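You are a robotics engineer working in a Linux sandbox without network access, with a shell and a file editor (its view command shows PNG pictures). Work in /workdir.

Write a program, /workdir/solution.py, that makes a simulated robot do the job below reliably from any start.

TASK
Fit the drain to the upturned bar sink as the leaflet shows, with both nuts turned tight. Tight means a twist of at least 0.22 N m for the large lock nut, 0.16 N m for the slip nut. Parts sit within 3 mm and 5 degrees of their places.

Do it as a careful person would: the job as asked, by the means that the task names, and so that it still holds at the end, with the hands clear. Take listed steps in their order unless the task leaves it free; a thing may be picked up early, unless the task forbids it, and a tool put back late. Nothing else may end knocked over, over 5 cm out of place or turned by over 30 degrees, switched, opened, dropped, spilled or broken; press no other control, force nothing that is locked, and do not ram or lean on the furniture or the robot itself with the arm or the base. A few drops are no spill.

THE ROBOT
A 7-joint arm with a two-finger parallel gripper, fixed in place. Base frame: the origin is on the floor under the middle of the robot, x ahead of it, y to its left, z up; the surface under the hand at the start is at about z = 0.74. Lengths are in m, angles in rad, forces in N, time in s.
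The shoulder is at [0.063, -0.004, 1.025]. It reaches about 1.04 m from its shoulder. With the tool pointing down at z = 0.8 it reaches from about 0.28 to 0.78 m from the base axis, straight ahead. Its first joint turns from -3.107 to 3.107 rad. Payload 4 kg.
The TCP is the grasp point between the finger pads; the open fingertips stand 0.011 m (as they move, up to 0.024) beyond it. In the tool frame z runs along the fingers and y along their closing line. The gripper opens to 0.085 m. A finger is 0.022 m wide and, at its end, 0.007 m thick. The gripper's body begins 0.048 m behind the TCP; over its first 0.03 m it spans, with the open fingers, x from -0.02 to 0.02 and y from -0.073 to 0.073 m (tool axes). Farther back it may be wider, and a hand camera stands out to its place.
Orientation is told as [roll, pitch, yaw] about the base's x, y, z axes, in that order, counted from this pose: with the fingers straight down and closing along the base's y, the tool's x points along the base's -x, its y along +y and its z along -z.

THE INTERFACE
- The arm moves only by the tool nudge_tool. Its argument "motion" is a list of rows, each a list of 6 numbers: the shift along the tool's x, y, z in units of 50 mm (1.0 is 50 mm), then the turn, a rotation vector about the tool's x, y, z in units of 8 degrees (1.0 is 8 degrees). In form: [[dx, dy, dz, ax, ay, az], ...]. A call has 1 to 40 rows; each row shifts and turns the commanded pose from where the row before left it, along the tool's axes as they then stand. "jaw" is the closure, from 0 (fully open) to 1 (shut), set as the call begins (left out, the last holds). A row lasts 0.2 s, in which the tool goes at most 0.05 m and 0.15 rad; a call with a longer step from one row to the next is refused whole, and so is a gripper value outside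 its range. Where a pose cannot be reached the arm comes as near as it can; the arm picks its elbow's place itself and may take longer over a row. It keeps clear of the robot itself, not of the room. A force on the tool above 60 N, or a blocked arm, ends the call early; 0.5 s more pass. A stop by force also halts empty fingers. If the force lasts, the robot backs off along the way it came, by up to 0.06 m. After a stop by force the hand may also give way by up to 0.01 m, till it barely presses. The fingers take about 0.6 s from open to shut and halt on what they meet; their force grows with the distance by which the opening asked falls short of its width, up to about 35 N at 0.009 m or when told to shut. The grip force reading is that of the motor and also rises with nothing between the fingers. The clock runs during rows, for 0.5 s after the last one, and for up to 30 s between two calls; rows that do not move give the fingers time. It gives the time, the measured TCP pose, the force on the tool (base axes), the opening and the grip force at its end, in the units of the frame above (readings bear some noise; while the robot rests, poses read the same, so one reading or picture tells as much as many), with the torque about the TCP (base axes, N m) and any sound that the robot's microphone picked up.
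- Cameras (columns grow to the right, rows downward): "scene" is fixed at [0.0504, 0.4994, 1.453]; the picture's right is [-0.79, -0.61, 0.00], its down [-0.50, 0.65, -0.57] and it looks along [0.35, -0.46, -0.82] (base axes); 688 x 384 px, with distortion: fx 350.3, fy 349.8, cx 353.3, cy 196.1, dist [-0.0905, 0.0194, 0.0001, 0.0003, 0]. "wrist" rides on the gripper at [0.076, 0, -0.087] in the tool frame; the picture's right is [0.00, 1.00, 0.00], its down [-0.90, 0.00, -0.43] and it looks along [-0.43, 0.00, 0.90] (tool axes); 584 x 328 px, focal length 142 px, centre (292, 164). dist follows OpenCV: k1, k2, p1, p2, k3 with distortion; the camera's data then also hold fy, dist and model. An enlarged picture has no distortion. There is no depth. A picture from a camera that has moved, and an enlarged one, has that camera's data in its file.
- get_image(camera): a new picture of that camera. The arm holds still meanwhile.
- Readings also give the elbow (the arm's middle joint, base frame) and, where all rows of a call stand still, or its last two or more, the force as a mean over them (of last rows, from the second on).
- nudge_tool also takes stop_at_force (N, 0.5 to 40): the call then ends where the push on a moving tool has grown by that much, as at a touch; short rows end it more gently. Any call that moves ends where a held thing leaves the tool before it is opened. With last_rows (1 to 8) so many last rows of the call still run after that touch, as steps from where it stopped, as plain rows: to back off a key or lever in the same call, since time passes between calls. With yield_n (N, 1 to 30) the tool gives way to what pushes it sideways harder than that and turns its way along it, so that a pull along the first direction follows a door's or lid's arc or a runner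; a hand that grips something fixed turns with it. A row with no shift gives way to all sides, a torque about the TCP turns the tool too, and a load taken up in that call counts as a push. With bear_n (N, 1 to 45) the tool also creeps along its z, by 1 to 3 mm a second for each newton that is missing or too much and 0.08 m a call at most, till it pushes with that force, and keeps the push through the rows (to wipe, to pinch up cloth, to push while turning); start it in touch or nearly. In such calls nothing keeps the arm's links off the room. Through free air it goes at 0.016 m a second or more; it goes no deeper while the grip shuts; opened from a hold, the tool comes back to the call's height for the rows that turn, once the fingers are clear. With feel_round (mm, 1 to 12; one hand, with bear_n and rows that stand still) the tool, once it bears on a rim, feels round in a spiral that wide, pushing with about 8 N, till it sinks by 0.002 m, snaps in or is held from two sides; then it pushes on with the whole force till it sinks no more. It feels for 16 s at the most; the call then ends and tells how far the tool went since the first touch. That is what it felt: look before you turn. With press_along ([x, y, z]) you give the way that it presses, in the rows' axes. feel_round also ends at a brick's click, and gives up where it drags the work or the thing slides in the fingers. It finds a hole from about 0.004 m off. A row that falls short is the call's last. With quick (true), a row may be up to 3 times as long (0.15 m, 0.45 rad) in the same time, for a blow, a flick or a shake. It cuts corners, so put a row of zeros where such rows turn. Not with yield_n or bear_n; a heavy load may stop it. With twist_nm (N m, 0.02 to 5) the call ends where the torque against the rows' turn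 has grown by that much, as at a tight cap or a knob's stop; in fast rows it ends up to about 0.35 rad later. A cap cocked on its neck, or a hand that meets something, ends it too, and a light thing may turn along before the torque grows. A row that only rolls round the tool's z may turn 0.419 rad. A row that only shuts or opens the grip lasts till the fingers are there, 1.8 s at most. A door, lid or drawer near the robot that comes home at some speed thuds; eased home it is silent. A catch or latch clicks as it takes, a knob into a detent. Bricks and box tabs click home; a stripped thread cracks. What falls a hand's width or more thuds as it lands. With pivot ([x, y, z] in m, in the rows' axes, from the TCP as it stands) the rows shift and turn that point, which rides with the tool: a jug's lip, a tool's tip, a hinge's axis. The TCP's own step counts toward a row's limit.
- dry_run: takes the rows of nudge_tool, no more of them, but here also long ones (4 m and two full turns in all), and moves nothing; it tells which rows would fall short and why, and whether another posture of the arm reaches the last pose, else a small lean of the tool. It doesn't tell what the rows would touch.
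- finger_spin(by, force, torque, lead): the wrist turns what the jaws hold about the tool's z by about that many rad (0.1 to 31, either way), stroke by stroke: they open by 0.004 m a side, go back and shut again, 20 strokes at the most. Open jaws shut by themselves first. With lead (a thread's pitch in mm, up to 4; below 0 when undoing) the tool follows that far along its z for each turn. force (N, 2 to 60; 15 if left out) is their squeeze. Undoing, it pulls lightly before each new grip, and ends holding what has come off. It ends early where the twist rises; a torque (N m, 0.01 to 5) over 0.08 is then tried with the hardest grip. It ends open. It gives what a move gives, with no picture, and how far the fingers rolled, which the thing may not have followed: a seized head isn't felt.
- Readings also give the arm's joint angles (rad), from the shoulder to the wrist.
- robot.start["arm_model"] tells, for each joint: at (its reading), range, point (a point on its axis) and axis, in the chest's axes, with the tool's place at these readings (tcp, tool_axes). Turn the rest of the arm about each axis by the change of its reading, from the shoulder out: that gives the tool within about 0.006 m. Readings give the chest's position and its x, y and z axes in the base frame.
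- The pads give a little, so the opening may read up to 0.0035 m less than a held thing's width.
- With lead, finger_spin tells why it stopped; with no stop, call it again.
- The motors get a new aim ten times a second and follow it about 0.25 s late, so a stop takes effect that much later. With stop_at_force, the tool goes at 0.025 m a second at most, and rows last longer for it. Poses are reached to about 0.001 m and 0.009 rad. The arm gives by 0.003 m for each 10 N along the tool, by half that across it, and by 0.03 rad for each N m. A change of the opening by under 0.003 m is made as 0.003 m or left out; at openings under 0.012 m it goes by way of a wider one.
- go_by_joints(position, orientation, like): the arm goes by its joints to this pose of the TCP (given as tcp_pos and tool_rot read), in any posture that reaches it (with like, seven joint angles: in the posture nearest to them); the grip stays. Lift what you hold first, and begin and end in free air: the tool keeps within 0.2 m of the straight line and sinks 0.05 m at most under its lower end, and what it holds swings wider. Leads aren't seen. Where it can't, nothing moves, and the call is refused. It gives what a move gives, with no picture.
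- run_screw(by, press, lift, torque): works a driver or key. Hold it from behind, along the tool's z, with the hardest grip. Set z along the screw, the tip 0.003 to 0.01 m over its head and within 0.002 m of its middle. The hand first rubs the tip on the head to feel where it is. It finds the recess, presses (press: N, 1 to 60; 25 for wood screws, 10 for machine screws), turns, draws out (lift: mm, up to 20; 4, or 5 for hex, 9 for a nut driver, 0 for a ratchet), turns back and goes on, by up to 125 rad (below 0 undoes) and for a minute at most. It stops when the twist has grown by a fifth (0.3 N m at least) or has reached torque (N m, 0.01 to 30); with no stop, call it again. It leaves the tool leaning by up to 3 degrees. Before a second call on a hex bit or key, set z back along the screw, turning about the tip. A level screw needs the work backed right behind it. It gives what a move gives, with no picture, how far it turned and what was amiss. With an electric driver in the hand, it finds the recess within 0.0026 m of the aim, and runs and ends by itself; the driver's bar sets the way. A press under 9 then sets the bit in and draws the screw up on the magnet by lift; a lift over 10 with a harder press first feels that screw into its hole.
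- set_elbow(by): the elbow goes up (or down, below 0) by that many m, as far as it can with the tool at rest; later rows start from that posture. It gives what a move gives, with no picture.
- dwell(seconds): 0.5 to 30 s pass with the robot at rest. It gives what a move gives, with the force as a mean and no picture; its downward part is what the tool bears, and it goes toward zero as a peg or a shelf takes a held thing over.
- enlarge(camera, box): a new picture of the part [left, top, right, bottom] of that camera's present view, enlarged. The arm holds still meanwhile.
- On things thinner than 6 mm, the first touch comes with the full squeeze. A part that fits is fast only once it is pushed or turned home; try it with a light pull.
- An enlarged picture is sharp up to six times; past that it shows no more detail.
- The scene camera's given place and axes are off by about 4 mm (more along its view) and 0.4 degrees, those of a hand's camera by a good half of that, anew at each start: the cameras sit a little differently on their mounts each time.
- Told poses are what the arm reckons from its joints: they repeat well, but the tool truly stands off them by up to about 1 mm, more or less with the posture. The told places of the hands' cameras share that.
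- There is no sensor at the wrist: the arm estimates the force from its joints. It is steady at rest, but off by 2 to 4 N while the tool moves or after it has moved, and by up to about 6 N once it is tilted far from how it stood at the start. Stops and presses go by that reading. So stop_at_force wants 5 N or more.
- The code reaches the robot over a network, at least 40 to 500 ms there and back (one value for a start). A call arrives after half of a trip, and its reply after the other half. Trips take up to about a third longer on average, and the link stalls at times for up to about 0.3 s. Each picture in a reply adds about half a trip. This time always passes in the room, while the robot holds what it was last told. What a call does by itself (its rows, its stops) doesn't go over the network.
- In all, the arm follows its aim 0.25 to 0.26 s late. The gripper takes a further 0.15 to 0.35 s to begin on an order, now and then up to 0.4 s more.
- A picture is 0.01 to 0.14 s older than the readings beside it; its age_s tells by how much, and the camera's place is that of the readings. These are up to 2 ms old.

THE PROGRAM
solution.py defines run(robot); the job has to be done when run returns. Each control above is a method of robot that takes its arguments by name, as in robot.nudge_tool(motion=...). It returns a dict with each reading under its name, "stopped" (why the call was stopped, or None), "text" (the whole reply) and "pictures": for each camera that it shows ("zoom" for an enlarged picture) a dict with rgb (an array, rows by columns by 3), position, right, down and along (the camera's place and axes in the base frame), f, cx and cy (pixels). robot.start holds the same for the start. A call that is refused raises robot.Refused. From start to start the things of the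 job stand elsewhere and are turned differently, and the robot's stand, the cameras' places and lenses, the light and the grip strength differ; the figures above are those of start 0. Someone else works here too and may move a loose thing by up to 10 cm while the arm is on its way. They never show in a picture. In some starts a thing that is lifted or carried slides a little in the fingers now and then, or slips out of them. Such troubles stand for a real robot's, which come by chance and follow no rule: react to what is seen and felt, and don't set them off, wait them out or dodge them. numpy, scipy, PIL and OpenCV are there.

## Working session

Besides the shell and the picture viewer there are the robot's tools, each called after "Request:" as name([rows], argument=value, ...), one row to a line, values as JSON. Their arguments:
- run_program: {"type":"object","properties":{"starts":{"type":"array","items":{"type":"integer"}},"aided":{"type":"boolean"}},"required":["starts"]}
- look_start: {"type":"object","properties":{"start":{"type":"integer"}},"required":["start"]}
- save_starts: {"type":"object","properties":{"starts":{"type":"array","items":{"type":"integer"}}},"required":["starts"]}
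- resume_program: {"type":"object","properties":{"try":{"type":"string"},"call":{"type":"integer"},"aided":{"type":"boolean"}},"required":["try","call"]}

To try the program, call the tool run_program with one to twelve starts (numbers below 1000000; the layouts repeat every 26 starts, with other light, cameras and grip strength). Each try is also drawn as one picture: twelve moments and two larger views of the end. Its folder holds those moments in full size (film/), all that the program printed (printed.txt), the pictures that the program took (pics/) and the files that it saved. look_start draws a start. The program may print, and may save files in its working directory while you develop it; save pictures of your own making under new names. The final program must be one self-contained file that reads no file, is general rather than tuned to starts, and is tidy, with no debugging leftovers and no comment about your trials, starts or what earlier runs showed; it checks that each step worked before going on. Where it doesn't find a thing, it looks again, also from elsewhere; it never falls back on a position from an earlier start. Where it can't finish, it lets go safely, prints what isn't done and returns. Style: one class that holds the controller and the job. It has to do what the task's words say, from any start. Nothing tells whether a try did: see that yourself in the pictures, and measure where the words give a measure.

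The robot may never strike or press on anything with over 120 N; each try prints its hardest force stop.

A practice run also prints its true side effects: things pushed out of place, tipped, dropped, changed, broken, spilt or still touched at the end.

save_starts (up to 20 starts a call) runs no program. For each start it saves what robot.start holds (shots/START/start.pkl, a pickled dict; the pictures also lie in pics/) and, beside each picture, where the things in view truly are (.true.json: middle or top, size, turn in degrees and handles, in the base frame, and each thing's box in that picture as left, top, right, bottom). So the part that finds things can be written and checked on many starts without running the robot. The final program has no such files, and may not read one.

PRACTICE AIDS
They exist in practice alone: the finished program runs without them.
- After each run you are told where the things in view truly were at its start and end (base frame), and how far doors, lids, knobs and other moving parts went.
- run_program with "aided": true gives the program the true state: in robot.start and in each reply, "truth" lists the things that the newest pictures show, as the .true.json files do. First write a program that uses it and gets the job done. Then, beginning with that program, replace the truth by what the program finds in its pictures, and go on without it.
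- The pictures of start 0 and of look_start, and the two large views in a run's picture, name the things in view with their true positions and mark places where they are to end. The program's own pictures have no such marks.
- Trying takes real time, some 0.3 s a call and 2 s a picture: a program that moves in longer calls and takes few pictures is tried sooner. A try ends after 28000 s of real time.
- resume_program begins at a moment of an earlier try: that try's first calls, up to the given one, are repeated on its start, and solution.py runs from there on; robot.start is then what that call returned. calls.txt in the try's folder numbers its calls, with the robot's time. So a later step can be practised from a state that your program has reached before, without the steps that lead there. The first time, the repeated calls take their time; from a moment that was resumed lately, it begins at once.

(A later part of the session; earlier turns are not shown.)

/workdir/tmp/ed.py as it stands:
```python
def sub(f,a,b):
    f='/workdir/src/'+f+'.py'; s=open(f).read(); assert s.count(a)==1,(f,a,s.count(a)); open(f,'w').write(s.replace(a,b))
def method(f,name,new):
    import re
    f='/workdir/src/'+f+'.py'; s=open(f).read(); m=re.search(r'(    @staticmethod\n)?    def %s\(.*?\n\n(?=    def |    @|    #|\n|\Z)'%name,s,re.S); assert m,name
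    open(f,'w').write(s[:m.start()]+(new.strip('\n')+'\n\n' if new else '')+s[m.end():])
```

```bash
cd /workdir; nproc
r=runs/020_start22; grep -A16 -E '^189 ' $r/log.txt | cut -c1-150; sed -n '/===== slip/,$p' $r/log.txt | cut -c1-150; grep -m3 swing.*at $r/log.txt; head -30 $r/calls.txt | cut -c1-150
```

```text
2
189   449   jaws 52 -> 56.4 Mz -0.20
190   451   STOP stopped in row 4: the torque grew by the amount asked; the commanded pose is now the measured one [0.6051, -0.2014, 0.8876] [2.7, 3.1
190   451   swing 1.500 -> -1.500 at 1.432 z 864.4 Mz -0.15 F [2.7, 3.1, 2.8] gap 56.0
191   452   swing 1.412 -> 1.412 at 1.425 z 864.4 Mz 0.31 F [-1.9, 2.3, 12.2] gap 56.0
192   453   swing 1.392 -> 1.392 at 1.409 z 864.4 Mz 0.44 F [-2.4, -1.7, 11.6] gap 56.4
193   454   swing 1.372 -> 1.372 at 1.390 z 864.4 Mz 0.49 F [-3.7, 0.3, 10.9] gap 56.4
194   455   swing 1.352 -> 1.352 at 1.371 z 864.4 Mz 0.50 F [-4.1, 1.3, 10.3] gap 56.8
195   456   swing 1.332 -> 1.332 at 1.355 z 864.4 Mz 0.54 F [-2.8, 2.3, 8.0] gap 56.8
196   457   swing 1.312 -> 1.312 at 1.329 z 864.4 Mz 0.47 F [-4.3, 2.1, 11.1] gap 57.2
197   458   swing 1.292 -> 1.292 at 1.310 z 864.4 Mz 0.50 F [-4.8, 1.9, 6.4] gap 57.2
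198   459   swing 1.272 -> 1.272 at 1.291 z 864.4 Mz 0.53 F [-4.4, 2.4, 5.9] gap 57.6
199   460   swing 1.252 -> 1.252 at 1.271 z 864.4 Mz 0.57 F [-4.7, 1.9, 7.4] gap 57.6
200   461   swing 1.232 -> 1.232 at 1.252 z 864.4 Mz 0.54 F [-4.0, 1.3, 7.7] gap 57.6
201   462   swing 1.212 -> 1.212 at 1.233 z 864.4 Mz 0.68 F [-6.0, 1.3, 4.6] gap 58.0
202   463   swing 1.192 -> 1.192 at 1.214 z 864.4 Mz 0.66 F [-4.2, 1.3, 6.5] gap 58.0
203   465   jaws 69 -> 69.2 Mz 0.08
207   472   loc lock nut OK  0.74 [606.5, -200.6, 865.3] d [0.3, -0.1, -3.4] slant 0.4
279   588 ===== slip nut
283   597   jaws 85 -> 84.8 Mz -0.16
285   600 survey {'slip ': [604.0, -456.0, 756.0]}
285   600 grip slip nut [602.3, -455.1, 777.6] swing 0.0 lean 5
286   603   jaws 62 -> 62.0 Mz 0.03
289   608   loc slip nut OK  0.86 [601.9, -455.8, 761.8] d [-1.7, 0.5, 5.4] slant 0.5
289   608 grip slip nut [600.7, -454.8, 778.8] swing 0.0 lean 5
294   615   steer err [0.25, -0.18, 0.01] F [-0.1, 1.3, 2.2]
295   615   loc slip nut OK  0.86 [601.7, -456.0, 761.9] d [-0.1, -0.3, 0.3] slant 0.4
296   618   jaws 39 -> 47.6 Mz -0.16
298   619   loc slip nut OK  0.82 [601.7, -455.5, 781.7] d [0.3, -0.2, -0.3] slant 0.4
298   619   held [-0.1, -0.0, 17.4] [4.9, 0.4] gap 47.6 moved 0.5
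301   628   loc slip nut OK  0.80 [570.8, -150.7, 996.3] d [-0.3, -0.4, 0.1] slant 0.2
301   628   held [-0.2, 0.4, 17.3] [4.9, 0.3] gap 47.6 moved 0.5
303   630   loc tailpiece OK  0.78 [607.7, -200.2, 930.0] d [-0.1, 0.2, -1.0] slant 0.5
305   632   loc slip nut OK  0.79 [607.6, -200.6, 987.4] d [0.1, 0.3, 0.1] slant 0.2
305   632   held [-0.2, 0.1, 17.2] [4.9, 0.3] gap 47.6 moved 0.4
310   638   steer err [-0.78, -0.83, 0.18] F [-0.6, 0.2, 0.9]
312   648   feel False off [-0.46, -0.53, 0.71] F [0.6, 3.0, 2.3]
313   650   jaws 62 -> 61.6 Mz 0.05
316   653   loc slip nut OK  0.68 [606.7, -200.2, 896.7] d [0.6, 0.3, 3.7] slant 0.6
317   654   jaws 60 -> 58.4 Mz -0.07
322   673   feel False off [-0.34, -0.51, 0.01] F [1.2, 1.3, 2.2]
323   675   jaws 43 -> 46.8 Mz 0.06
324   684   swing 1.500 -> -1.500 at -1.501 z 896.7 Mz -0.13 F [-0.2, 3.5, 4.1] gap 46.8
325   686   jaws 60 -> 60.0 Mz -0.29
326   692   swing -1.501 -> 1.500 at 1.506 z 895.7 Mz 0.00 F [0.7, 2.0, 3.2] gap 60.0
327   694   jaws 43 -> 47.2 Mz 0.03
328   703   swing 1.500 -> -1.500 at -1.492 z 895.7 Mz 0.15 F [4.1, 1.4, 2.3] gap 46.8
329   705   jaws 60 -> 59.2 Mz 0.03
330   711   swing -1.492 -> 1.500 at 1.506 z 894.8 Mz 0.14 F [1.5, 2.3, 1.4] gap 59.2
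331   713   jaws 43 -> 48.0 Mz -0.04
332   722   swing 1.500 -> -1.500 at -1.487 z 894.8 Mz 0.00 F [6.3, 2.7, 4.6] gap 48.0
333   724   jaws 60 -> 60.0 Mz 0.02
334   730   swing -1.487 -> 1.500 at 1.507 z 893.8 Mz 0.01 F [0.3, 1.4, 3.3] gap 60.0
335   732   jaws 43 -> 47.6 Mz -0.17
336   741   swing 1.500 -> -1.500 at -1.480 z 893.8 Mz 0.17 F [5.3, 7.4, 2.3] gap 47.6
337   743   jaws 60 -> 59.6 Mz 0.11
338   750   swing -1.480 -> 1.500 at 1.514 z 892.9 Mz 0.25 F [1.6, 1.7, 2.5] gap 59.6
339   752   jaws 43 -> 46.4 Mz 0.14
340   760   swing 1.500 -> -1.500 at -1.470 z 892.9 Mz 0.17 F [8.6, 8.6, 3.3] gap 46.4
341   763   jaws 60 -> 60.0 Mz -0.12
342   769   swing -1.470 -> 1.500 at 1.517 z 892.0 Mz 0.00 F [-0.5, 2.1, 2.2] gap 59.6
343   771   jaws 43 -> 47.2 Mz -0.18
344   777   STOP stopped in row 24: the torque grew by the amount asked; the commanded pose is now the measured one [0.5923, -0.1959, 0.9085] [2.7, 2.
344   777   swing 1.500 -> -1.500 at -0.132 z 892.0 Mz -0.15 F [2.7, 2.1, 2.5] gap 46.4
345   778   swing -0.152 -> -0.152 at -0.152 z 891.4 Mz -0.11 F [-7.0, 3.7, 13.2] gap 46.4
346   779   swing -0.172 -> -0.172 at -0.174 z 891.4 Mz -0.11 F [-8.1, 4.5, 12.0] gap 46.4
347   780   swing -0.192 -> -0.192 at -0.186 z 891.4 Mz -0.19 F [-6.2, 5.1, 12.0] gap 46.4
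348   781   swing -0.212 -> -0.212 at -0.215 z 891.4 Mz -0.10 F [-6.7, 4.8, 13.0] gap 46.4
349   782   swing -0.232 -> -0.232 at -0.233 z 891.4 Mz 0.04 F [-7.3, 3.8, 13.4] gap 46.4
350   783   swing -0.252 -> -0.252 at -0.254 z 891.4 Mz 0.11 F [-8.2, 2.1, 12.8] gap 46.4
351   784   swing -0.272 -> -0.272 at -0.274 z 891.4 Mz 0.11 F [-8.7, 2.5, 13.7] gap 46.4
352   786   swing -0.292 -> -0.292 at -0.296 z 891.4 Mz 0.02 F [-6.2, 1.2, 13.4] gap 46.4
353   786   swing -0.312 -> -0.312 at -0.307 z 891.4 Mz -0.04 F [-5.3, 3.4, 10.9] gap 46.4
354   788   swing -0.332 -> -0.332 at -0.325 z 891.4 Mz 0.00 F [-8.1, 4.9, 11.7] gap 46.4
355   788   swing -0.352 -> -0.352 at -0.345 z 891.4 Mz 0.17 F [-6.8, 2.1, 12.5] gap 46.4
356   790   swing -0.372 -> -0.372 at -0.369 z 891.4 Mz -0.08 F [-3.3, 2.1, 9.7] gap 46.4
357   792   jaws 60 -> 60.0 Mz -0.08
361   798   loc slip nut OK  0.69 [607.8, -201.0, 891.9] d [1.7, -0.5, -1.1] slant 0.5
362   799   jaws 60 -> 60.0 Mz 0.11
366   817   feel False off [0.98, 1.25, 0.87] F [0.6, 0.4, 2.7]
367   819   jaws 43 -> 48.0 Mz 0.02
368   828   STOP stopped in row 39: the torque grew by the amount asked; the commanded pose is now the measured one [0.6066, -0.194, 0.902] [-2.2, -0.
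368   828   swing 1.500 -> -1.500 at -1.332 z 891.9 Mz -0.06 F [-2.2, -0.5, 2.7] gap 47.6
369   829   swing -1.352 -> -1.352 at -1.346 z 891.0 Mz 0.25 F [-5.9, -1.2, 5.0] gap 47.6
370   830   swing -1.372 -> -1.372 at -1.356 z 891.0 Mz 0.50 F [-7.0, -0.7, 5.3] gap 47.6
371   831   swing -1.392 -> -1.392 at -1.378 z 891.0 Mz 0.31 F [-6.1, -1.0, 4.7] gap 48.0
372   832   swing -1.412 -> -1.412 at -1.399 z 891.0 Mz 0.34 F [-5.3, -0.5, 4.6] gap 48.0
373   833   swing -1.432 -> -1.432 at -1.419 z 891.0 Mz 0.22 F [-4.0, -0.8, 5.4] gap 48.0
374   834   swing -1.452 -> -1.452 at -1.442 z 891.0 Mz 0.31 F [-6.5, -0.8, 4.1] gap 48.0
375   835   swing -1.472 -> -1.472 at -1.460 z 891.0 Mz 0.45 F [-6.3, -0.5, 3.6] gap 48.0
376   836   swing -1.492 -> -1.492 at -1.477 z 891.0 Mz 0.37 F [-6.0, -0.8, 3.6] gap 48.0
377   837   swing -1.512 -> -1.512 at -1.502 z 891.0 Mz 0.53 F [-5.7, 1.1, 3.4] gap 47.6
378   838   swing -1.532 -> -1.532 at -1.521 z 891.0 Mz 0.45 F [-6.5, -1.3, 3.9] gap 47.6
379   839   swing -1.552 -> -1.552 at -1.542 z 891.0 Mz 0.39 F [-6.2, -0.8, 2.9] gap 47.6
380   840   swing -1.572 -> -1.572 at -1.568 z 891.0 Mz 0.47 F [-6.7, 0.3, 2.8] gap 47.6
381   842   jaws 60 -> 59.6 Mz 0.23
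385   851   loc slip nut OK  0.70 [607.9, -199.5, 890.8] d [1.8, 1.1, -2.2] slant 0.4
385   851 PUT BACK
386   853   jaws 72 -> 71.6 Mz 0.20
162   320   swing 1.500 -> -1.500 at -1.504 z 871.1 Mz 0.08 F [1.2, 1.1, 1.6] gap 56.0
164   328   swing -1.504 -> 1.500 at 1.495 z 870.2 Mz -0.10 F [0.1, 1.8, 0.4] gap 69.6
166   340   swing 1.500 -> -1.500 at -1.505 z 870.2 Mz -0.14 F [-1.1, 2.2, 1.6] gap 57.6
1 1.4 s nudge_tool
2 9.3 s go_by_joints
3 10.3 s nudge_tool
4 10.4 s get_image
5 22.4 s nudge_tool
6 22.6 s enlarge
7 24.9 s nudge_tool
8 25.0 s enlarge
9 29.8 s nudge_tool
10 29.9 s enlarge
11 34.4 s nudge_tool
12 34.5 s enlarge
13 38.9 s nudge_tool
14 39.0 s enlarge
15 40.7 s nudge_tool
16 42.3 s nudge_tool
17 46.7 s nudge_tool
18 46.8 s enlarge
19 51.3 s nudge_tool
20 55.1 s nudge_tool
21 55.2 s enlarge
22 59.9 s nudge_tool
23 62.4 s go_by_joints
24 63.5 s nudge_tool
25 64.9 s nudge_tool
26 67.4 s nudge_tool
27 67.5 s enlarge
28 72.9 s nudge_tool
29 74.9 s nudge_tool
30 77.3 s nudge_tool
```

View /workdir/runs/020_start22/film.png

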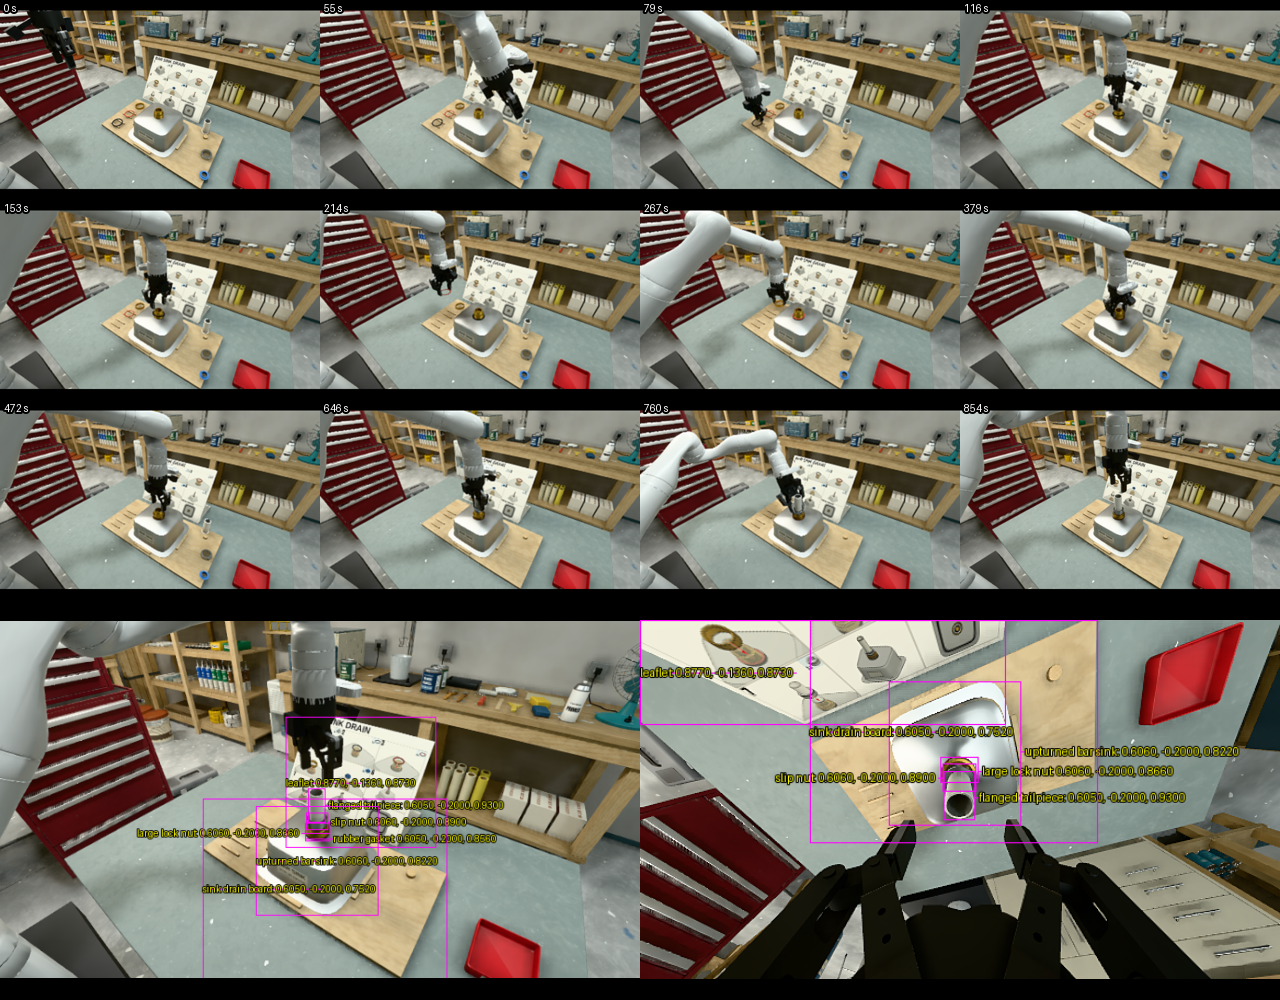

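```bash
cd /workdir && wc -l src/*.py && cat src/head.py src/parts.py src/moving.py
```

```text
   65 src/dev.py
   79 src/head.py
  313 src/job.py
   98 src/moving.py
   62 src/parts.py
   75 src/room.py
  193 src/vision.py
  885 total
"""Fit the drain to the upturned bar sink: gasket, fiber ring, lock nut, washer, tailpiece, slip nut.

Every part is a solid of revolution, and is measured by fitting its edges to pictures from the
hand's camera. A part's pose is (centre, axis); the tool's is (position, axes as columns).
"""
from types import SimpleNamespace

import cv2
import numpy as np
from scipy.spatial.transform import Rotation

MM = 0.001
UP = np.array([0.0, 0.0, 1.0])


def unit(v):
    return v / np.linalg.norm(v, axis=-1, keepdims=True)


def turn(vector):
    return Rotation.from_rotvec(vector).as_matrix()


def tilt(start, end):
    """The shortest rotation that takes one unit vector to another."""
    normal = np.cross(start, end)
    sine = np.linalg.norm(normal)
    return turn(normal / max(sine, 1e-9) * np.arctan2(sine, start @ end))


def slant(axis):
    """A unit vector's angle from the vertical, in degrees."""
    return np.degrees(np.arccos(np.clip(axis[2], -1, 1)))


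def leaning(degrees, count):
    """Unit vectors that lean from the vertical by these angles, each toward so many sides."""
    return [turn(side * UP) @ turn([0, np.radians(angle), 0]) @ UP
            for angle in degrees for side in np.arange(count if angle else 1) * 2 * np.pi / count]


def wrap(angle):
    return (angle + np.pi) % (2 * np.pi) - np.pi


def grid(*axes):
    return np.stack(np.meshgrid(*axes), -1).reshape(-1, len(axes))


def span(half, step):
    count = int(round(half / step))
    return np.arange(-count, count + 1) * step


def attitude(heading, lean=0.0):
    """Tool axes with the camera's side toward the heading and the fingers leaning that way."""
    return turn(heading * UP) @ turn([0, -lean, 0]) @ np.diag([1.0, -1.0, -1.0])


def bearing(point):
    return np.arctan2(point[1] - SHOULDER[1], point[0] - SHOULDER[0])


def turned_part(name, profile, **traits):
    """A solid of revolution from its (radius, height) corners in mm, listed anticlockwise."""
    corners = np.array(profile, float)
    height = corners[:, 1].max()
    corners[:, 1] -= height / 2
    ahead = unit(np.roll(corners, -1, 0) - corners)
    normals = np.stack([ahead[:, 1], -ahead[:, 0]], 1)
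    outward = unit(normals + np.roll(normals, 1, 0))
    section = np.zeros((1200, 500), np.uint8)
    cv2.fillPoly(section, [np.round(corners * 10 + [0, 600]).astype(np.int32)], 1)
    rims = corners[:, 0] > 0
    return SimpleNamespace(name=name, corners=corners[rims] * MM, outward=outward[rims], section=section > 0,
                           face=corners[corners[:, 1] == height / 2, 0].mean() * MM,
                           height=height * MM, radius=corners[:, 0].max() * MM, **traits)


# The robot.
SHOULDER = np.array([0.06, 0.0, 1.025])
WRIST_TO_TCP = 0.309
WRIST_REACH = 0.725
CAMERA_AT = np.array([0.076, 0.0, -0.087])
CAMERA_AXES = np.array([[0, 1, 0], [-0.9026, 0, -0.4305], [-0.4305, 0, 0.9026]])
CAMERA_PLUMB = 0.445  # the lean at which the hand's camera looks straight down
SIGHT_STEPS = 0.3 * MM + 0.09 * np.linspace(0, 1, 48) ** 2

# Heights of the table, the board on it and the sink on that, and a height at which the hand clears them all.
TABLE = 0.74
BOARD = TABLE + 0.014
SINK = BOARD + 0.1
TRAVEL = SINK + 0.17
BOARD_HALF = np.array([0.29, 0.145])
WING = 0.225  # from the drain to the middle of either end of the board, where the parts lie
PITCH = 2 * MM

# For each part, in mm: the heights above its foot at which the fingertips may end (best first), the height
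# at which the pads bear, its width there, and the heights above the sink at which its foot first meets the
# assembly and at which it is home. Its tint tells it from parts of like shape.
DRAIN = turned_part(
    "drain", [(0, 0), (23, 0), (23, 19), (21.8, 22), (19, 22.5), (19, 35), (17.8, 37), (13.4, 37), (13.4, 22), (0, 22)])
GASKET = turned_part(
    "rubber gasket",
    [(24.3, 0), (28.8, 0), (29.5, 0.7), (29.5, 3.2), (28.8, 4), (24.3, 4), (23.5, 3.1), (23.6, 0.7)],
    tips=(-1.5, 0.7), bears=2, width=8, meets=37, home=0, tint=lambda r, g, b: max(r, g, b) < 0.55)
FIBER_RING = turned_part(
    "fiber ring", [(23.8, 0), (29, 0), (29.45, 1.4), (29.35, 2), (23.5, 2), (23.6, 0.4)],
    tips=(-3, -1.5, 0.7), bears=1, width=58.8, meets=22, home=4, tint=lambda r, g, b: r > 1.55 * g)
LOCK_NUT = turned_part(
    "lock nut", [(24.5, 0), (28.6, 0), (28.5, 12), (24.5, 12), (23.5, 11), (23.5, 1)],
    tips=(2, 4, 6), bears=7, width=57, meets=22, home=5.7,
    tint=lambda r, g, b: 0.4 < r < 1.55 * g and b < 0.97 * g)
WASHER = turned_part(
    "collared washer", [(10.3, 0), (12, 0), (13.1, 1.2), (13.1, 6), (18, 6), (18.55, 6.6), (18.55, 7.4), (18, 8),
                        (13.1, 8), (13.1, 12.8), (12, 14), (10.3, 14)],
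    tips=(3.5, 5), bears=7, width=36.8, meets=37, home=31, tint=lambda r, g, b: b > 1.2 * r)
TAILPIECE = turned_part(
    "tailpiece", [(13.4, 0), (18.4, 0), (18.5, 1.7), (16, 2), (16, 75), (13.4, 75)],
    tips=(40, 50), bears=55, width=31, meets=45, home=39, tint=lambda r, g, b: 0.7 * r < b < 1.4 * r)
SLIP_NUT = turned_part(
    "slip nut", [(20.5, 0), (23.7, 0), (23.5, 14.3), (22.85, 15), (16.4, 15), (16.4, 12.5), (19.5, 12.5), (19.5, 1)],
    tips=(3.5, 5.5, 7.5), bears=9, width=47.6, meets=114, home=28.5, tint=lambda r, g, b: 0.7 * r < b < 1.6 * r)
ORDER = (GASKET, FIBER_RING, LOCK_NUT, WASHER, TAILPIECE, SLIP_NUT)


class DrainFitter:
    """The controller and the job. A step that goes wrong raises RuntimeError."""

    def __init__(self, robot):
        self.robot = robot
        self.note(robot.start)
        self.aim = self.p, self.R
        self.mount = np.zeros(6)  # the camera's shift and turn from its told place, in tool axes
        self.middle = None        # the point on the floor under the drain
        self.board_axes = None
        self.loose = {}           # name: (part, pose) for things that lie about
        self.fixtures = []        # rails and peg on the board: (centre, axis, radius, half length)
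        self.fitted = []          # (part, pose) for the drain and what sits on it
        self.held = None

    # ---------------------------------------------------------------- moving

    def note(self, reply):
        self.p = np.array(reply["tcp_pos"])
        self.R = Rotation.from_euler("xyz", reply["tool_rot"]).as_matrix() @ np.diag([-1.0, 1.0, -1.0])
        self.gap = reply["grip_width"]
        self.force, self.moment = np.array(reply["force"]), np.array(reply["moment"])
        return reply

    def send(self, poses, **options):
        """Go through tool poses, one a row. Gives the reason for an early stop, or None."""
        rows, (p, R) = [], self.aim
        for next_p, next_R in poses:
            rows.append([*(R.T @ (next_p - p) / 0.05),
                         *(Rotation.from_matrix(R.T @ next_R).as_rotvec() / np.radians(8))])
            p, R = next_p, next_R
        for first in range(0, len(rows), 40):
            reply = self.note(self.robot.nudge_tool(motion=np.array(rows[first:first + 40]).tolist(), **options))
            if reply["stopped"]:
                self.aim = self.p, self.R
                return reply["stopped"]
        self.aim = p, R
        return None

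    @staticmethod
    def reachable(p, R):
        """The position, drawn in toward the shoulder as far as the arm's length demands."""
        wrist = p - WRIST_TO_TCP * R[:, 2] - SHOULDER
        excess = np.hypot(*wrist[:2]) - np.sqrt(max(WRIST_REACH ** 2 - wrist[2] ** 2, 0))
        return p - max(excess, 0) * unit(wrist * [1, 1, 0])

    def path(self, p, R, stride):
        """Poses that ease from the present aim to a new one, turning by way of the outward heading."""
        ends = []
        for position, axes in (self.aim, (p, R)):
            heading = bearing(position) + wrap(np.arctan2(axes[0, 1], -axes[1, 1]) - bearing(position))
            ends.append((position, heading, turn(-heading * UP) @ axes))
        (p0, h0, R0), (p1, h1, R1) = ends
        rest = Rotation.from_matrix(R0.T @ R1).as_rotvec()
        count = int(max(np.linalg.norm(p1 - p0) / stride, (abs(h1 - h0) + np.linalg.norm(rest)) / 0.085)) + 1
        poses = []
        for share in 0.5 - 0.5 * np.cos(np.arange(1, count + 1) * np.pi / count):
            axes = turn((h0 + share * (h1 - h0)) * UP) @ R0 @ turn(share * rest)
            poses.append((self.reachable(p0 + share * (p1 - p0), axes), axes))
        return poses

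    def move(self, p, R=None):
        """Move through free air and come to rest."""
        poses = self.path(p, self.aim[1] if R is None else R, 0.015 if self.held else 0.028)
        stopped = self.send(poses + poses[-1:])
        if stopped or np.linalg.norm(self.p - self.aim[0]) > 5 * MM:
            self.aim = self.p, self.R
            raise RuntimeError(stopped or "the arm fell short of its aim")

    def feel(self, p, force):
        """Move slowly in a straight line. Tells whether something stood in the way."""
        return bool(self.send(self.path(p, self.aim[1], 1.5 * MM), stop_at_force=force))

    def steer(self, p, R, point, height, steps):
        """Come down to a pose from a height above it, steering out the sideways error of a point of the tool."""
        bias = np.zeros(3)
        for left in np.linspace(height, 0, steps + 1):
            if left < height:
                if self.feel(p + left * UP + bias, 10):
                    raise RuntimeError("something is in the way")
            else:
                self.move(p + left * UP, R)
            bias += 0.7 * (p + left * UP + R @ point - self.p - self.R @ point)

    def rise(self, height=TRAVEL):
        if self.aim[0][2] < height - MM:
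            self.move(np.append(self.aim[0][:2], height))

    def travel(self, p, R, height=TRAVEL):
        """Go up, across and down."""
        self.rise(height)
        self.move(np.append(p[:2], max(p[2], height)), R)
        if p[2] < height:
            self.move(p, R)

    def take_posture(self, toward):
        """Stand the arm elbow up, high over the table, with the camera looking down."""
        self.rise(TRAVEL + 0.1)
        p, R = SHOULDER + turn(toward * UP) @ [0.35, 0, 0.175], attitude(toward, CAMERA_PLUMB)
        angles = Rotation.from_matrix(R @ np.diag([-1.0, 1.0, -1.0])).as_euler("xyz")
        reply = self.note(self.robot.go_by_joints(position=p.tolist(), orientation=angles.tolist(),
                                                  like=[float(toward), 0, 0, 1.5, 0, 1.2, 0]))
        self.aim = (self.p, self.R) if reply["stopped"] else (p, R)
        self.move(p, R)

    def jaws(self, opening):
        self.send([self.aim] * 4, jaw=float(np.clip(1 - opening / 0.085, 0, 1)))

    @staticmethod
    def tip(gap):
        """How far the fingertips stand beyond the TCP at an opening."""
        return np.interp(gap / MM, [0, 20, 37, 47, 60, 70, 85], [24.3, 24, 22.8, 21.4, 19.3, 16.8, 11]) * MM
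```

```bash
cd /workdir && cat src/vision.py src/room.py
```

```text
    # ---------------------------------------------------------------- seeing

    @staticmethod
    def project(view, points):
        seen = (points - view.eye) @ view.axes.T
        return view.centre + view.f * seen[..., :2] / np.maximum(seen[..., 2:], 0.01)

    @staticmethod
    def sample(image, pixels):
        """Bilinear samples of an image at a 2-d array of pixel positions; zero outside it."""
        return cv2.remap(image, pixels.astype(np.float32), None, cv2.INTER_LINEAR)

    def view_of(self, picture):
        """A picture with its corrected camera, its gradients, and its thin edges as vectors of doubled angle."""
        smooth = cv2.GaussianBlur(picture["rgb"].astype(np.float32), (0, 0), 0.8)
        gx, gy = (cv2.Sobel(smooth, cv2.CV_32F, *order) / 8 for order in ((1, 0), (0, 1)))
        thin = cv2.Canny((gx * 16).astype(np.int16), (gy * 16).astype(np.int16), 24, 48, L2gradient=True)
        doubled = np.stack([(gx ** 2 - gy ** 2).sum(2), 2 * (gx * gy).sum(2)], -1)
        axes = np.array([picture["right"], picture["down"], picture["along"]])
        return SimpleNamespace(rgb=smooth, gx=gx, gy=gy, lines=unit(doubled + 1e-6) * (thin > 0)[..., None],
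                               eye=picture["position"] + self.R @ self.mount[:3],
                               axes=axes @ turn(self.R @ self.mount[3:]).T, f=picture["f"],
                               centre=np.array([picture["cx"], picture["cy"]]), p=self.p, R=self.R, gap=self.gap)

    def look(self, point, half):
        """An enlarged picture that shows half a width around a point."""
        lens = self.robot.start["pictures"]["wrist"]
        seen = CAMERA_AXES @ (self.R.T @ (point - self.p) - CAMERA_AT)
        size = np.array(lens["rgb"].shape[1::-1])
        extent = min(lens["f"] * half / max(seen[2], 0.03), size[1] / 2)
        middle = np.clip(size / 2 + lens["f"] * seen[:2] / max(seen[2], 0.03), extent, size - extent)
        box = [*np.maximum(middle - extent, 0).tolist(), *np.minimum(middle + extent, size).tolist()]
        return self.view_of(self.robot.enlarge(camera="wrist", box=box)["pictures"]["zoom"])

    @staticmethod
    def within(part, pose, points):
        offset = points - pose[0]
        z = offset @ pose[1]
        r = np.sqrt(np.maximum((offset ** 2).sum(-1) - z ** 2, 0))
        return part.section[np.clip(z * 1e4 + 600.5, 0, 1199).astype(int), np.minimum(r * 1e4 + 0.5, 499).astype(int)]

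    def outline(self, view, part, pose, others=(), count=60):
        """Points and tangents of those edges of a part that neither it nor the others hide."""
        centre, axis = pose
        frame = tilt(UP, axis)
        eye = frame.T @ (view.eye - centre)
        index, angle = grid(np.arange(len(part.corners)), np.arange(count) * 2 * np.pi / count).T
        profile = np.hstack([part.corners, part.outward])[index.astype(int)]
        flank = np.zeros(len(angle), bool)
        for (r, low), (same, high) in zip(part.corners, part.corners[1:]):
            if r == same and high - low > 0.03 and np.hypot(*eye[:2]) > 1.3 * r:
                z, side = grid(np.linspace(low, high, count // 2), [-1, 1]).T
                profile = np.vstack([profile, np.stack([0 * z + r, z, 0 * z + 1, 0 * z], 1)])
                angle = np.append(angle, np.arctan2(eye[1], eye[0]) + side * np.arccos(r / np.hypot(*eye[:2])))
                flank = np.append(flank, side != 0)
        radial = np.stack([np.cos(angle), np.sin(angle), 0 * angle], 1) @ frame.T
        points = centre + profile[:, :1] * radial + profile[:, 1:2] * axis
        tangents = np.where(flank[:, None], axis, np.cross(axis, radial))
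        clear = points + 0.2 * MM * (profile[:, 2:3] * radial + profile[:, 3:] * axis)
        rays = clear[:, None] + unit(view.eye - clear)[:, None] * SIGHT_STEPS[:, None]
        hidden = np.any([self.within(*thing, rays).any(1) for thing in [(part, pose), *others]], 0)
        return points[~hidden], tangents[~hidden]

    def in_sight(self, view, points):
        """Which points lie inside the picture and not behind a finger."""
        pixels = self.project(view, points)
        visible = ((pixels > 3) & (pixels < np.array(view.rgb.shape[1::-1]) - 4)).all(1)
        eye, ends = (view.eye - view.p) @ view.R, (points - view.p) @ view.R
        for side in (-1, 1):
            inner = view.gap / 2 - 0.5 * MM
            box = np.array([[-0.012, side * inner, -0.06], [0.012, side * (inner + 0.012), self.tip(view.gap)]])
            cuts = (box[:, None] - eye) / (ends - eye + 1e-9)
            visible &= cuts.min(0).max(1) > np.minimum(cuts.max(0).min(1), 1)
        return visible

    def normals(self, view, points, tangents):
        along = unit(self.project(view, points + tangents * MM) - self.project(view, points) + 1e-9)
        return along[:, ::-1] * [-1, 1]

    def agreement(self, view, points, tangents, shifts, tolerance):
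        """For each shift of an outline, the share of it that lies on picture edges running its way."""
        if len(points) < 20:
            return np.zeros(len(shifts))
        blur = max(0.8, tolerance * view.f / ((points.mean(0) - view.eye) @ view.axes[2]))
        lines = cv2.GaussianBlur(view.lines, (0, 0), blur) * (2.5 * blur)
        nx, ny = self.normals(view, points, tangents).T
        doubled = np.stack([nx ** 2 - ny ** 2, 2 * nx * ny], 1)
        scores = []
        for some in np.array_split(shifts, len(shifts) // 4000 + 1):
            found = self.sample(lines, self.project(view, points + some[:, None]))
            scores.append(np.clip((found * doubled).sum(2), -0.5, 1).mean(1))
        return np.concatenate(scores)

    def nearest_edges(self, view, points, normals, window):
        """Distance in pixels along each normal to the likeliest picture edge, and whether there is one."""
        steps = np.linspace(-window, window, 25)
        pixels = self.project(view, points)[:, None] + steps[:, None] * normals[:, None]
        gx, gy = self.sample(view.gx, pixels), self.sample(view.gy, pixels)
        across = np.linalg.norm(gx * normals[:, None, :1] + gy * normals[:, None, 1:], axis=2)
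        square = across ** 2 > 0.85 * (gx ** 2 + gy ** 2).sum(2)
        before, here, after = across[:, :-2], across[:, 1:-1], across[:, 2:]
        peak = (here >= before) & (here > after) & (here > 2) & square[:, 1:-1]
        merit = peak * np.sqrt(here) * np.exp(-2 * (steps[1:-1] / window) ** 2)
        best = np.arange(len(points)), merit.argmax(1)
        vertex = 0.5 * (before - after)[best] / np.minimum((before - 2 * here + after)[best], -1e-6)
        return steps[1:-1][best[1]] + np.clip(vertex, -0.5, 0.5) * (steps[1] - steps[0]), peak[best]

    def refine(self, view, part, pose, others=(), upright=False):
        """Fit a part's pose to the picture's edges. Gives the pose and the share of the outline that was found."""
        centre, axis = pose
        pixel = ((centre - view.eye) @ view.axes[2]) / view.f
        stiffness = np.diag([1e4] * 3 + [1e10 if upright else 30.0] * 3)
        for window in (1.5, 1.5, 1.0, 1.0, 0.7, 0.6, 0.6):
            points, tangents = self.outline(view, part, (centre, axis), others, count=90)
            visible = self.in_sight(view, points)
            if visible.sum() < max(30, len(points) / 2):
                return pose, 0.0
            points, normals = points[visible], self.normals(view, points, tangents)[visible]
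            window = max(window * MM / pixel, 2.0)
            miss, found = self.nearest_edges(view, points, normals, window)
            pixels = self.project(view, points)
            slide = np.stack([((self.project(view, points + d) - pixels) * normals).sum(1)
                              for d in np.eye(3) * 1e-5], 1) / 1e-5
            jacobian = np.hstack([slide, np.cross(points - centre, slide)])
            step = np.zeros(6)
            for _ in range(3):
                weighted = jacobian.T * found / (1 + ((miss - jacobian @ step) / (0.25 * window)) ** 2)
                step = np.linalg.solve(weighted @ jacobian + stiffness, weighted @ miss)
            centre, axis = centre + step[:3], turn(step[3:]) @ axis
        close = np.exp(-((miss - jacobian @ step) / max(1.0, 0.3 * MM / pixel)) ** 2)
        return (centre, axis), np.mean(found * close)

    def locate(self, view, part, centre, axes, slack, others=(), upright=False):
        """A part's pose within some slack of a centre and near one of the axes, or None if it isn't there."""
        sight = tilt(UP, unit(view.eye - centre))
        shifts = grid(span(slack, 0.7 * MM), span(slack, 0.7 * MM), span(slack, 4 * MM)) @ sight.T
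        ranked = []
        for axis in axes:
            scores = self.agreement(view, *self.outline(view, part, (centre, axis), others, count=36), shifts, 0.5 * MM)
            ranked.append((scores.max(), (centre + shifts[scores.argmax()], axis)))
        ranked.sort(key=lambda entry: -entry[0])
        pose, share = max((self.refine(view, part, guess, others, upright) for _, guess in ranked[:4]),
                          key=lambda fit: fit[1])
        return pose if share > 0.45 else None

    def has_tint(self, view, part, pose):
        centre, axis = pose
        ring = np.array(leaning([90], 24)) @ tilt(UP, axis).T
        face = self.sample(view.rgb, self.project(view, centre + part.height / 2 * axis + part.face * ring[None]))
        return part.tint(*(np.median(face[0], 0) + 1) / np.median(view.rgb))

    def search(self, view, part, around, axes=(UP,)):
        """Likely poses of a part that lies anywhere in the surroundings of a place, as (share found, pose)."""
        places, scores, tried = [], [], []
        for axis in axes:
            rest = part.height / 2 * abs(axis[2]) + part.radius * np.hypot(*axis[:2])
            for tile in around + grid(span(0.16, 0.08), span(0.16, 0.08), [0]):
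                spots = tile + grid(span(0.04, 2 * MM), span(0.04, 2 * MM), [0])
                spots[:, 2] = self.support(spots) + rest
                centre = spots[len(spots) // 2]
                outline = self.outline(view, part, (centre, axis), count=20)
                rating = self.agreement(view, *outline, spots - centre, 1.2 * MM)
                best = np.argsort(rating)[-60:]
                places.extend(spots[best])
                scores.extend(rating[best])
                tried.extend([axis] * len(best))
        places, scores, fits = np.array(places), np.array(scores), []
        for _ in range(8):
            best = scores.argmax()
            scores[np.linalg.norm(places - places[best], axis=1) < 0.012] = -1
            pose, share = self.refine(view, part, (places[best], tried[best]), upright=len(axes) == 1)
            if share > 0.55 and np.linalg.norm(pose[0] - places[best]) < 0.02 and self.has_tint(view, part, pose):
                fits.append((share, pose))
        return fits

    def find_board(self, view):
        """The middle and the axes of the likeliest outline of the board with the sink's rim on it."""
        points, tangents = [], []
        for half in (BOARD_HALF, np.array([0.125, 0.125])):
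            for along, across in ((0, 1), (1, 0)):
                for place, side in grid(span(half[along] - 0.02, 0.025), [-1, 1]):
                    points.append(place * np.eye(3)[along] + side * half[across] * np.eye(3)[across])
                    tangents.append(np.eye(3)[along])
        middle, angle = self.p * [1, 1, 0] + 0.15 * self.R[:, 0] * [1, 1, 0], 0.0
        for half, step, swing in ((0.5, 0.008, np.pi / 2), (0.016, 0.002, 0.06)):
            shifts, ranked = grid(span(half, step), span(half, step), [0]), []
            for guess in angle + span(swing, 5 * step):
                axes = turn(guess * UP)
                scores = self.agreement(view, middle + BOARD * UP + points @ axes.T, tangents @ axes.T, shifts, step)
                ranked.append((scores.max(), middle + shifts[scores.argmax()], guess))
            _, middle, angle = max(ranked, key=lambda entry: entry[0])
        return middle, turn(angle * UP)

    # ---------------------------------------------------------------- keeping clear

    def hand(self, gap):
        """The hand as balls (x, y, z, radius) in tool axes."""
        tip, shut = self.tip(gap), 1 - gap / 0.085
        finger = grid(span(0.011, 0.0055), gap / 2 + np.array([0, 0.007]), tip - np.array([0, 0.012, 0.028]), [0])
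        link = np.linspace([0.008, gap / 2 + 0.017, tip - 0.045, 0.012],
                           [0.008, 0.062 - 0.007 * shut, -0.085 + 0.02 * shut, 0.012], 4)
        side = np.vstack([finger, link, link * [-1, 1, 1, 1], [[0.06, 0.035, -0.15, 0.02]]])
        palm = grid(span(0.02, 0.01), span(0.03, 0.01), [-0.048], [0])
        body = grid([0], [0], np.linspace(-0.12, -0.31, 6), [0.046])
        boxes = [[0.085, 0, -0.095, 0.022], [-0.045, 0, -0.108, 0.025]]
        return np.vstack([side, side * [1, -1, 1, 1], palm, body, boxes])

    def on_board(self, points):
        """Distances from the drain along and across the board."""
        return abs((points - self.middle) @ self.board_axes)[..., :2]

    def support(self, points):
        """The height of what a thing would lie on at these places."""
        flat = self.on_board(points)
        return np.select([(flat < 0.1).all(-1), (flat < BOARD_HALF).all(-1)], [SINK, BOARD], TABLE)

    @staticmethod
    def from_box(excess):
        """Distance from a convex solid, given by how far points lie beyond each of its bounds."""
        excess = np.stack(excess, -1)
        return np.linalg.norm(np.maximum(excess, 0), axis=-1) + np.minimum(excess.max(-1), 0)

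    def clearance(self, balls, radii, things, cylinders=(), leaflet_sides=(-1, 1)):
        """Least distance of each set of balls from the sink, the leaflet, and the things and cylinders given."""
        flat, z = self.on_board(balls), balls[..., 2]
        distances = [self.from_box([self.from_box([flat[..., 0] - 0.075, flat[..., 1] - 0.075]) - 0.033, z - SINK])]
        for side in leaflet_sides:
            across = side * (balls - self.middle) @ self.board_axes[:, 1]
            distances.append(self.from_box([0.94 * (0.168 - across) + 0.34 * (z - TABLE), z - TABLE - 0.27,
                                            flat[..., 0] - 0.28, across - 0.38]))
        for centre, axis, radius, half in [*cylinders, *((*pose, part.radius, part.height / 2) for part, pose in things)]:
            along = (balls - centre) @ axis
            distances.append(self.from_box([np.linalg.norm(balls - centre - along[..., None] * axis, axis=-1) - radius,
                                            abs(along) - half]))
        return (np.min(distances, 0) - radii).min(-1)

    def plan_grip(self, part, pose, shunned):
        """The grip on a lying part that best suits the arm's reach and the room around it."""
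        centre, axis = pose
        frame, opening = tilt(UP, axis), (part.width + 14) * MM
        beside = (-25.2 * MM, 25.2 * MM) if part is GASKET else (0,)
        choices = grid(span(1.9, 0.1), np.radians(np.arange(0, 31, 5)), np.arange(len(part.tips)), beside)
        grips = []
        for swing, lean, level, side in choices:
            R = frame @ attitude(bearing(centre) + swing, lean)
            tips = part.tips[int(level)]
            bears = max(part.bears, tips + 1)
            pads = centre + (bears * MM - part.height / 2) * axis + side * R[:, 1]
            grips.append((pads - (self.tip(part.width * MM) - (bears - tips) * MM / np.cos(lean)) * R[:, 2], R))
        p, R = (np.array(column) for column in zip(*grips))
        hand = np.vstack([self.hand(opening), self.hand(part.width * MM)])
        balls = p[:, None] + hand[:, :3] @ R.transpose(0, 2, 1)
        across = (centre - self.middle) @ self.board_axes[:, 1]
        room = self.clearance(balls, hand[:, 3], [thing for name, thing in self.loose.items() if name != part.name],
                              self.fixtures, [side for side in (-1, 1) if side * across < 0.16])
        floor = (balls[..., 2] - hand[:, 3] - self.support(balls)).min(1)
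        reach = np.linalg.norm(p + 0.04 * UP - WRIST_TO_TCP * R[..., 2] - SHOULDER, axis=1)
        swing, lean, level, _ = choices.T
        cost = (0.3 * swing ** 2 + 4 * lean + 0.3 * level + 4 * np.exp(-room / (4 * MM))
                + np.exp((reach - WRIST_REACH) / 0.012))
        for earlier in shunned:
            cost += 1.5 * (abs(R[..., 1] @ earlier[:, 1]) > 0.93)
        cost[(room < MM) | (floor < 0.5 * MM) | (reach > WRIST_REACH)] = np.inf
        if np.isinf(cost.min()):
            raise RuntimeError(f"the hand cannot get at the {part.name}")
        best = cost.argmin()
        return SimpleNamespace(p=p[best], R=R[best], lean=lean[best], opening=opening)
```

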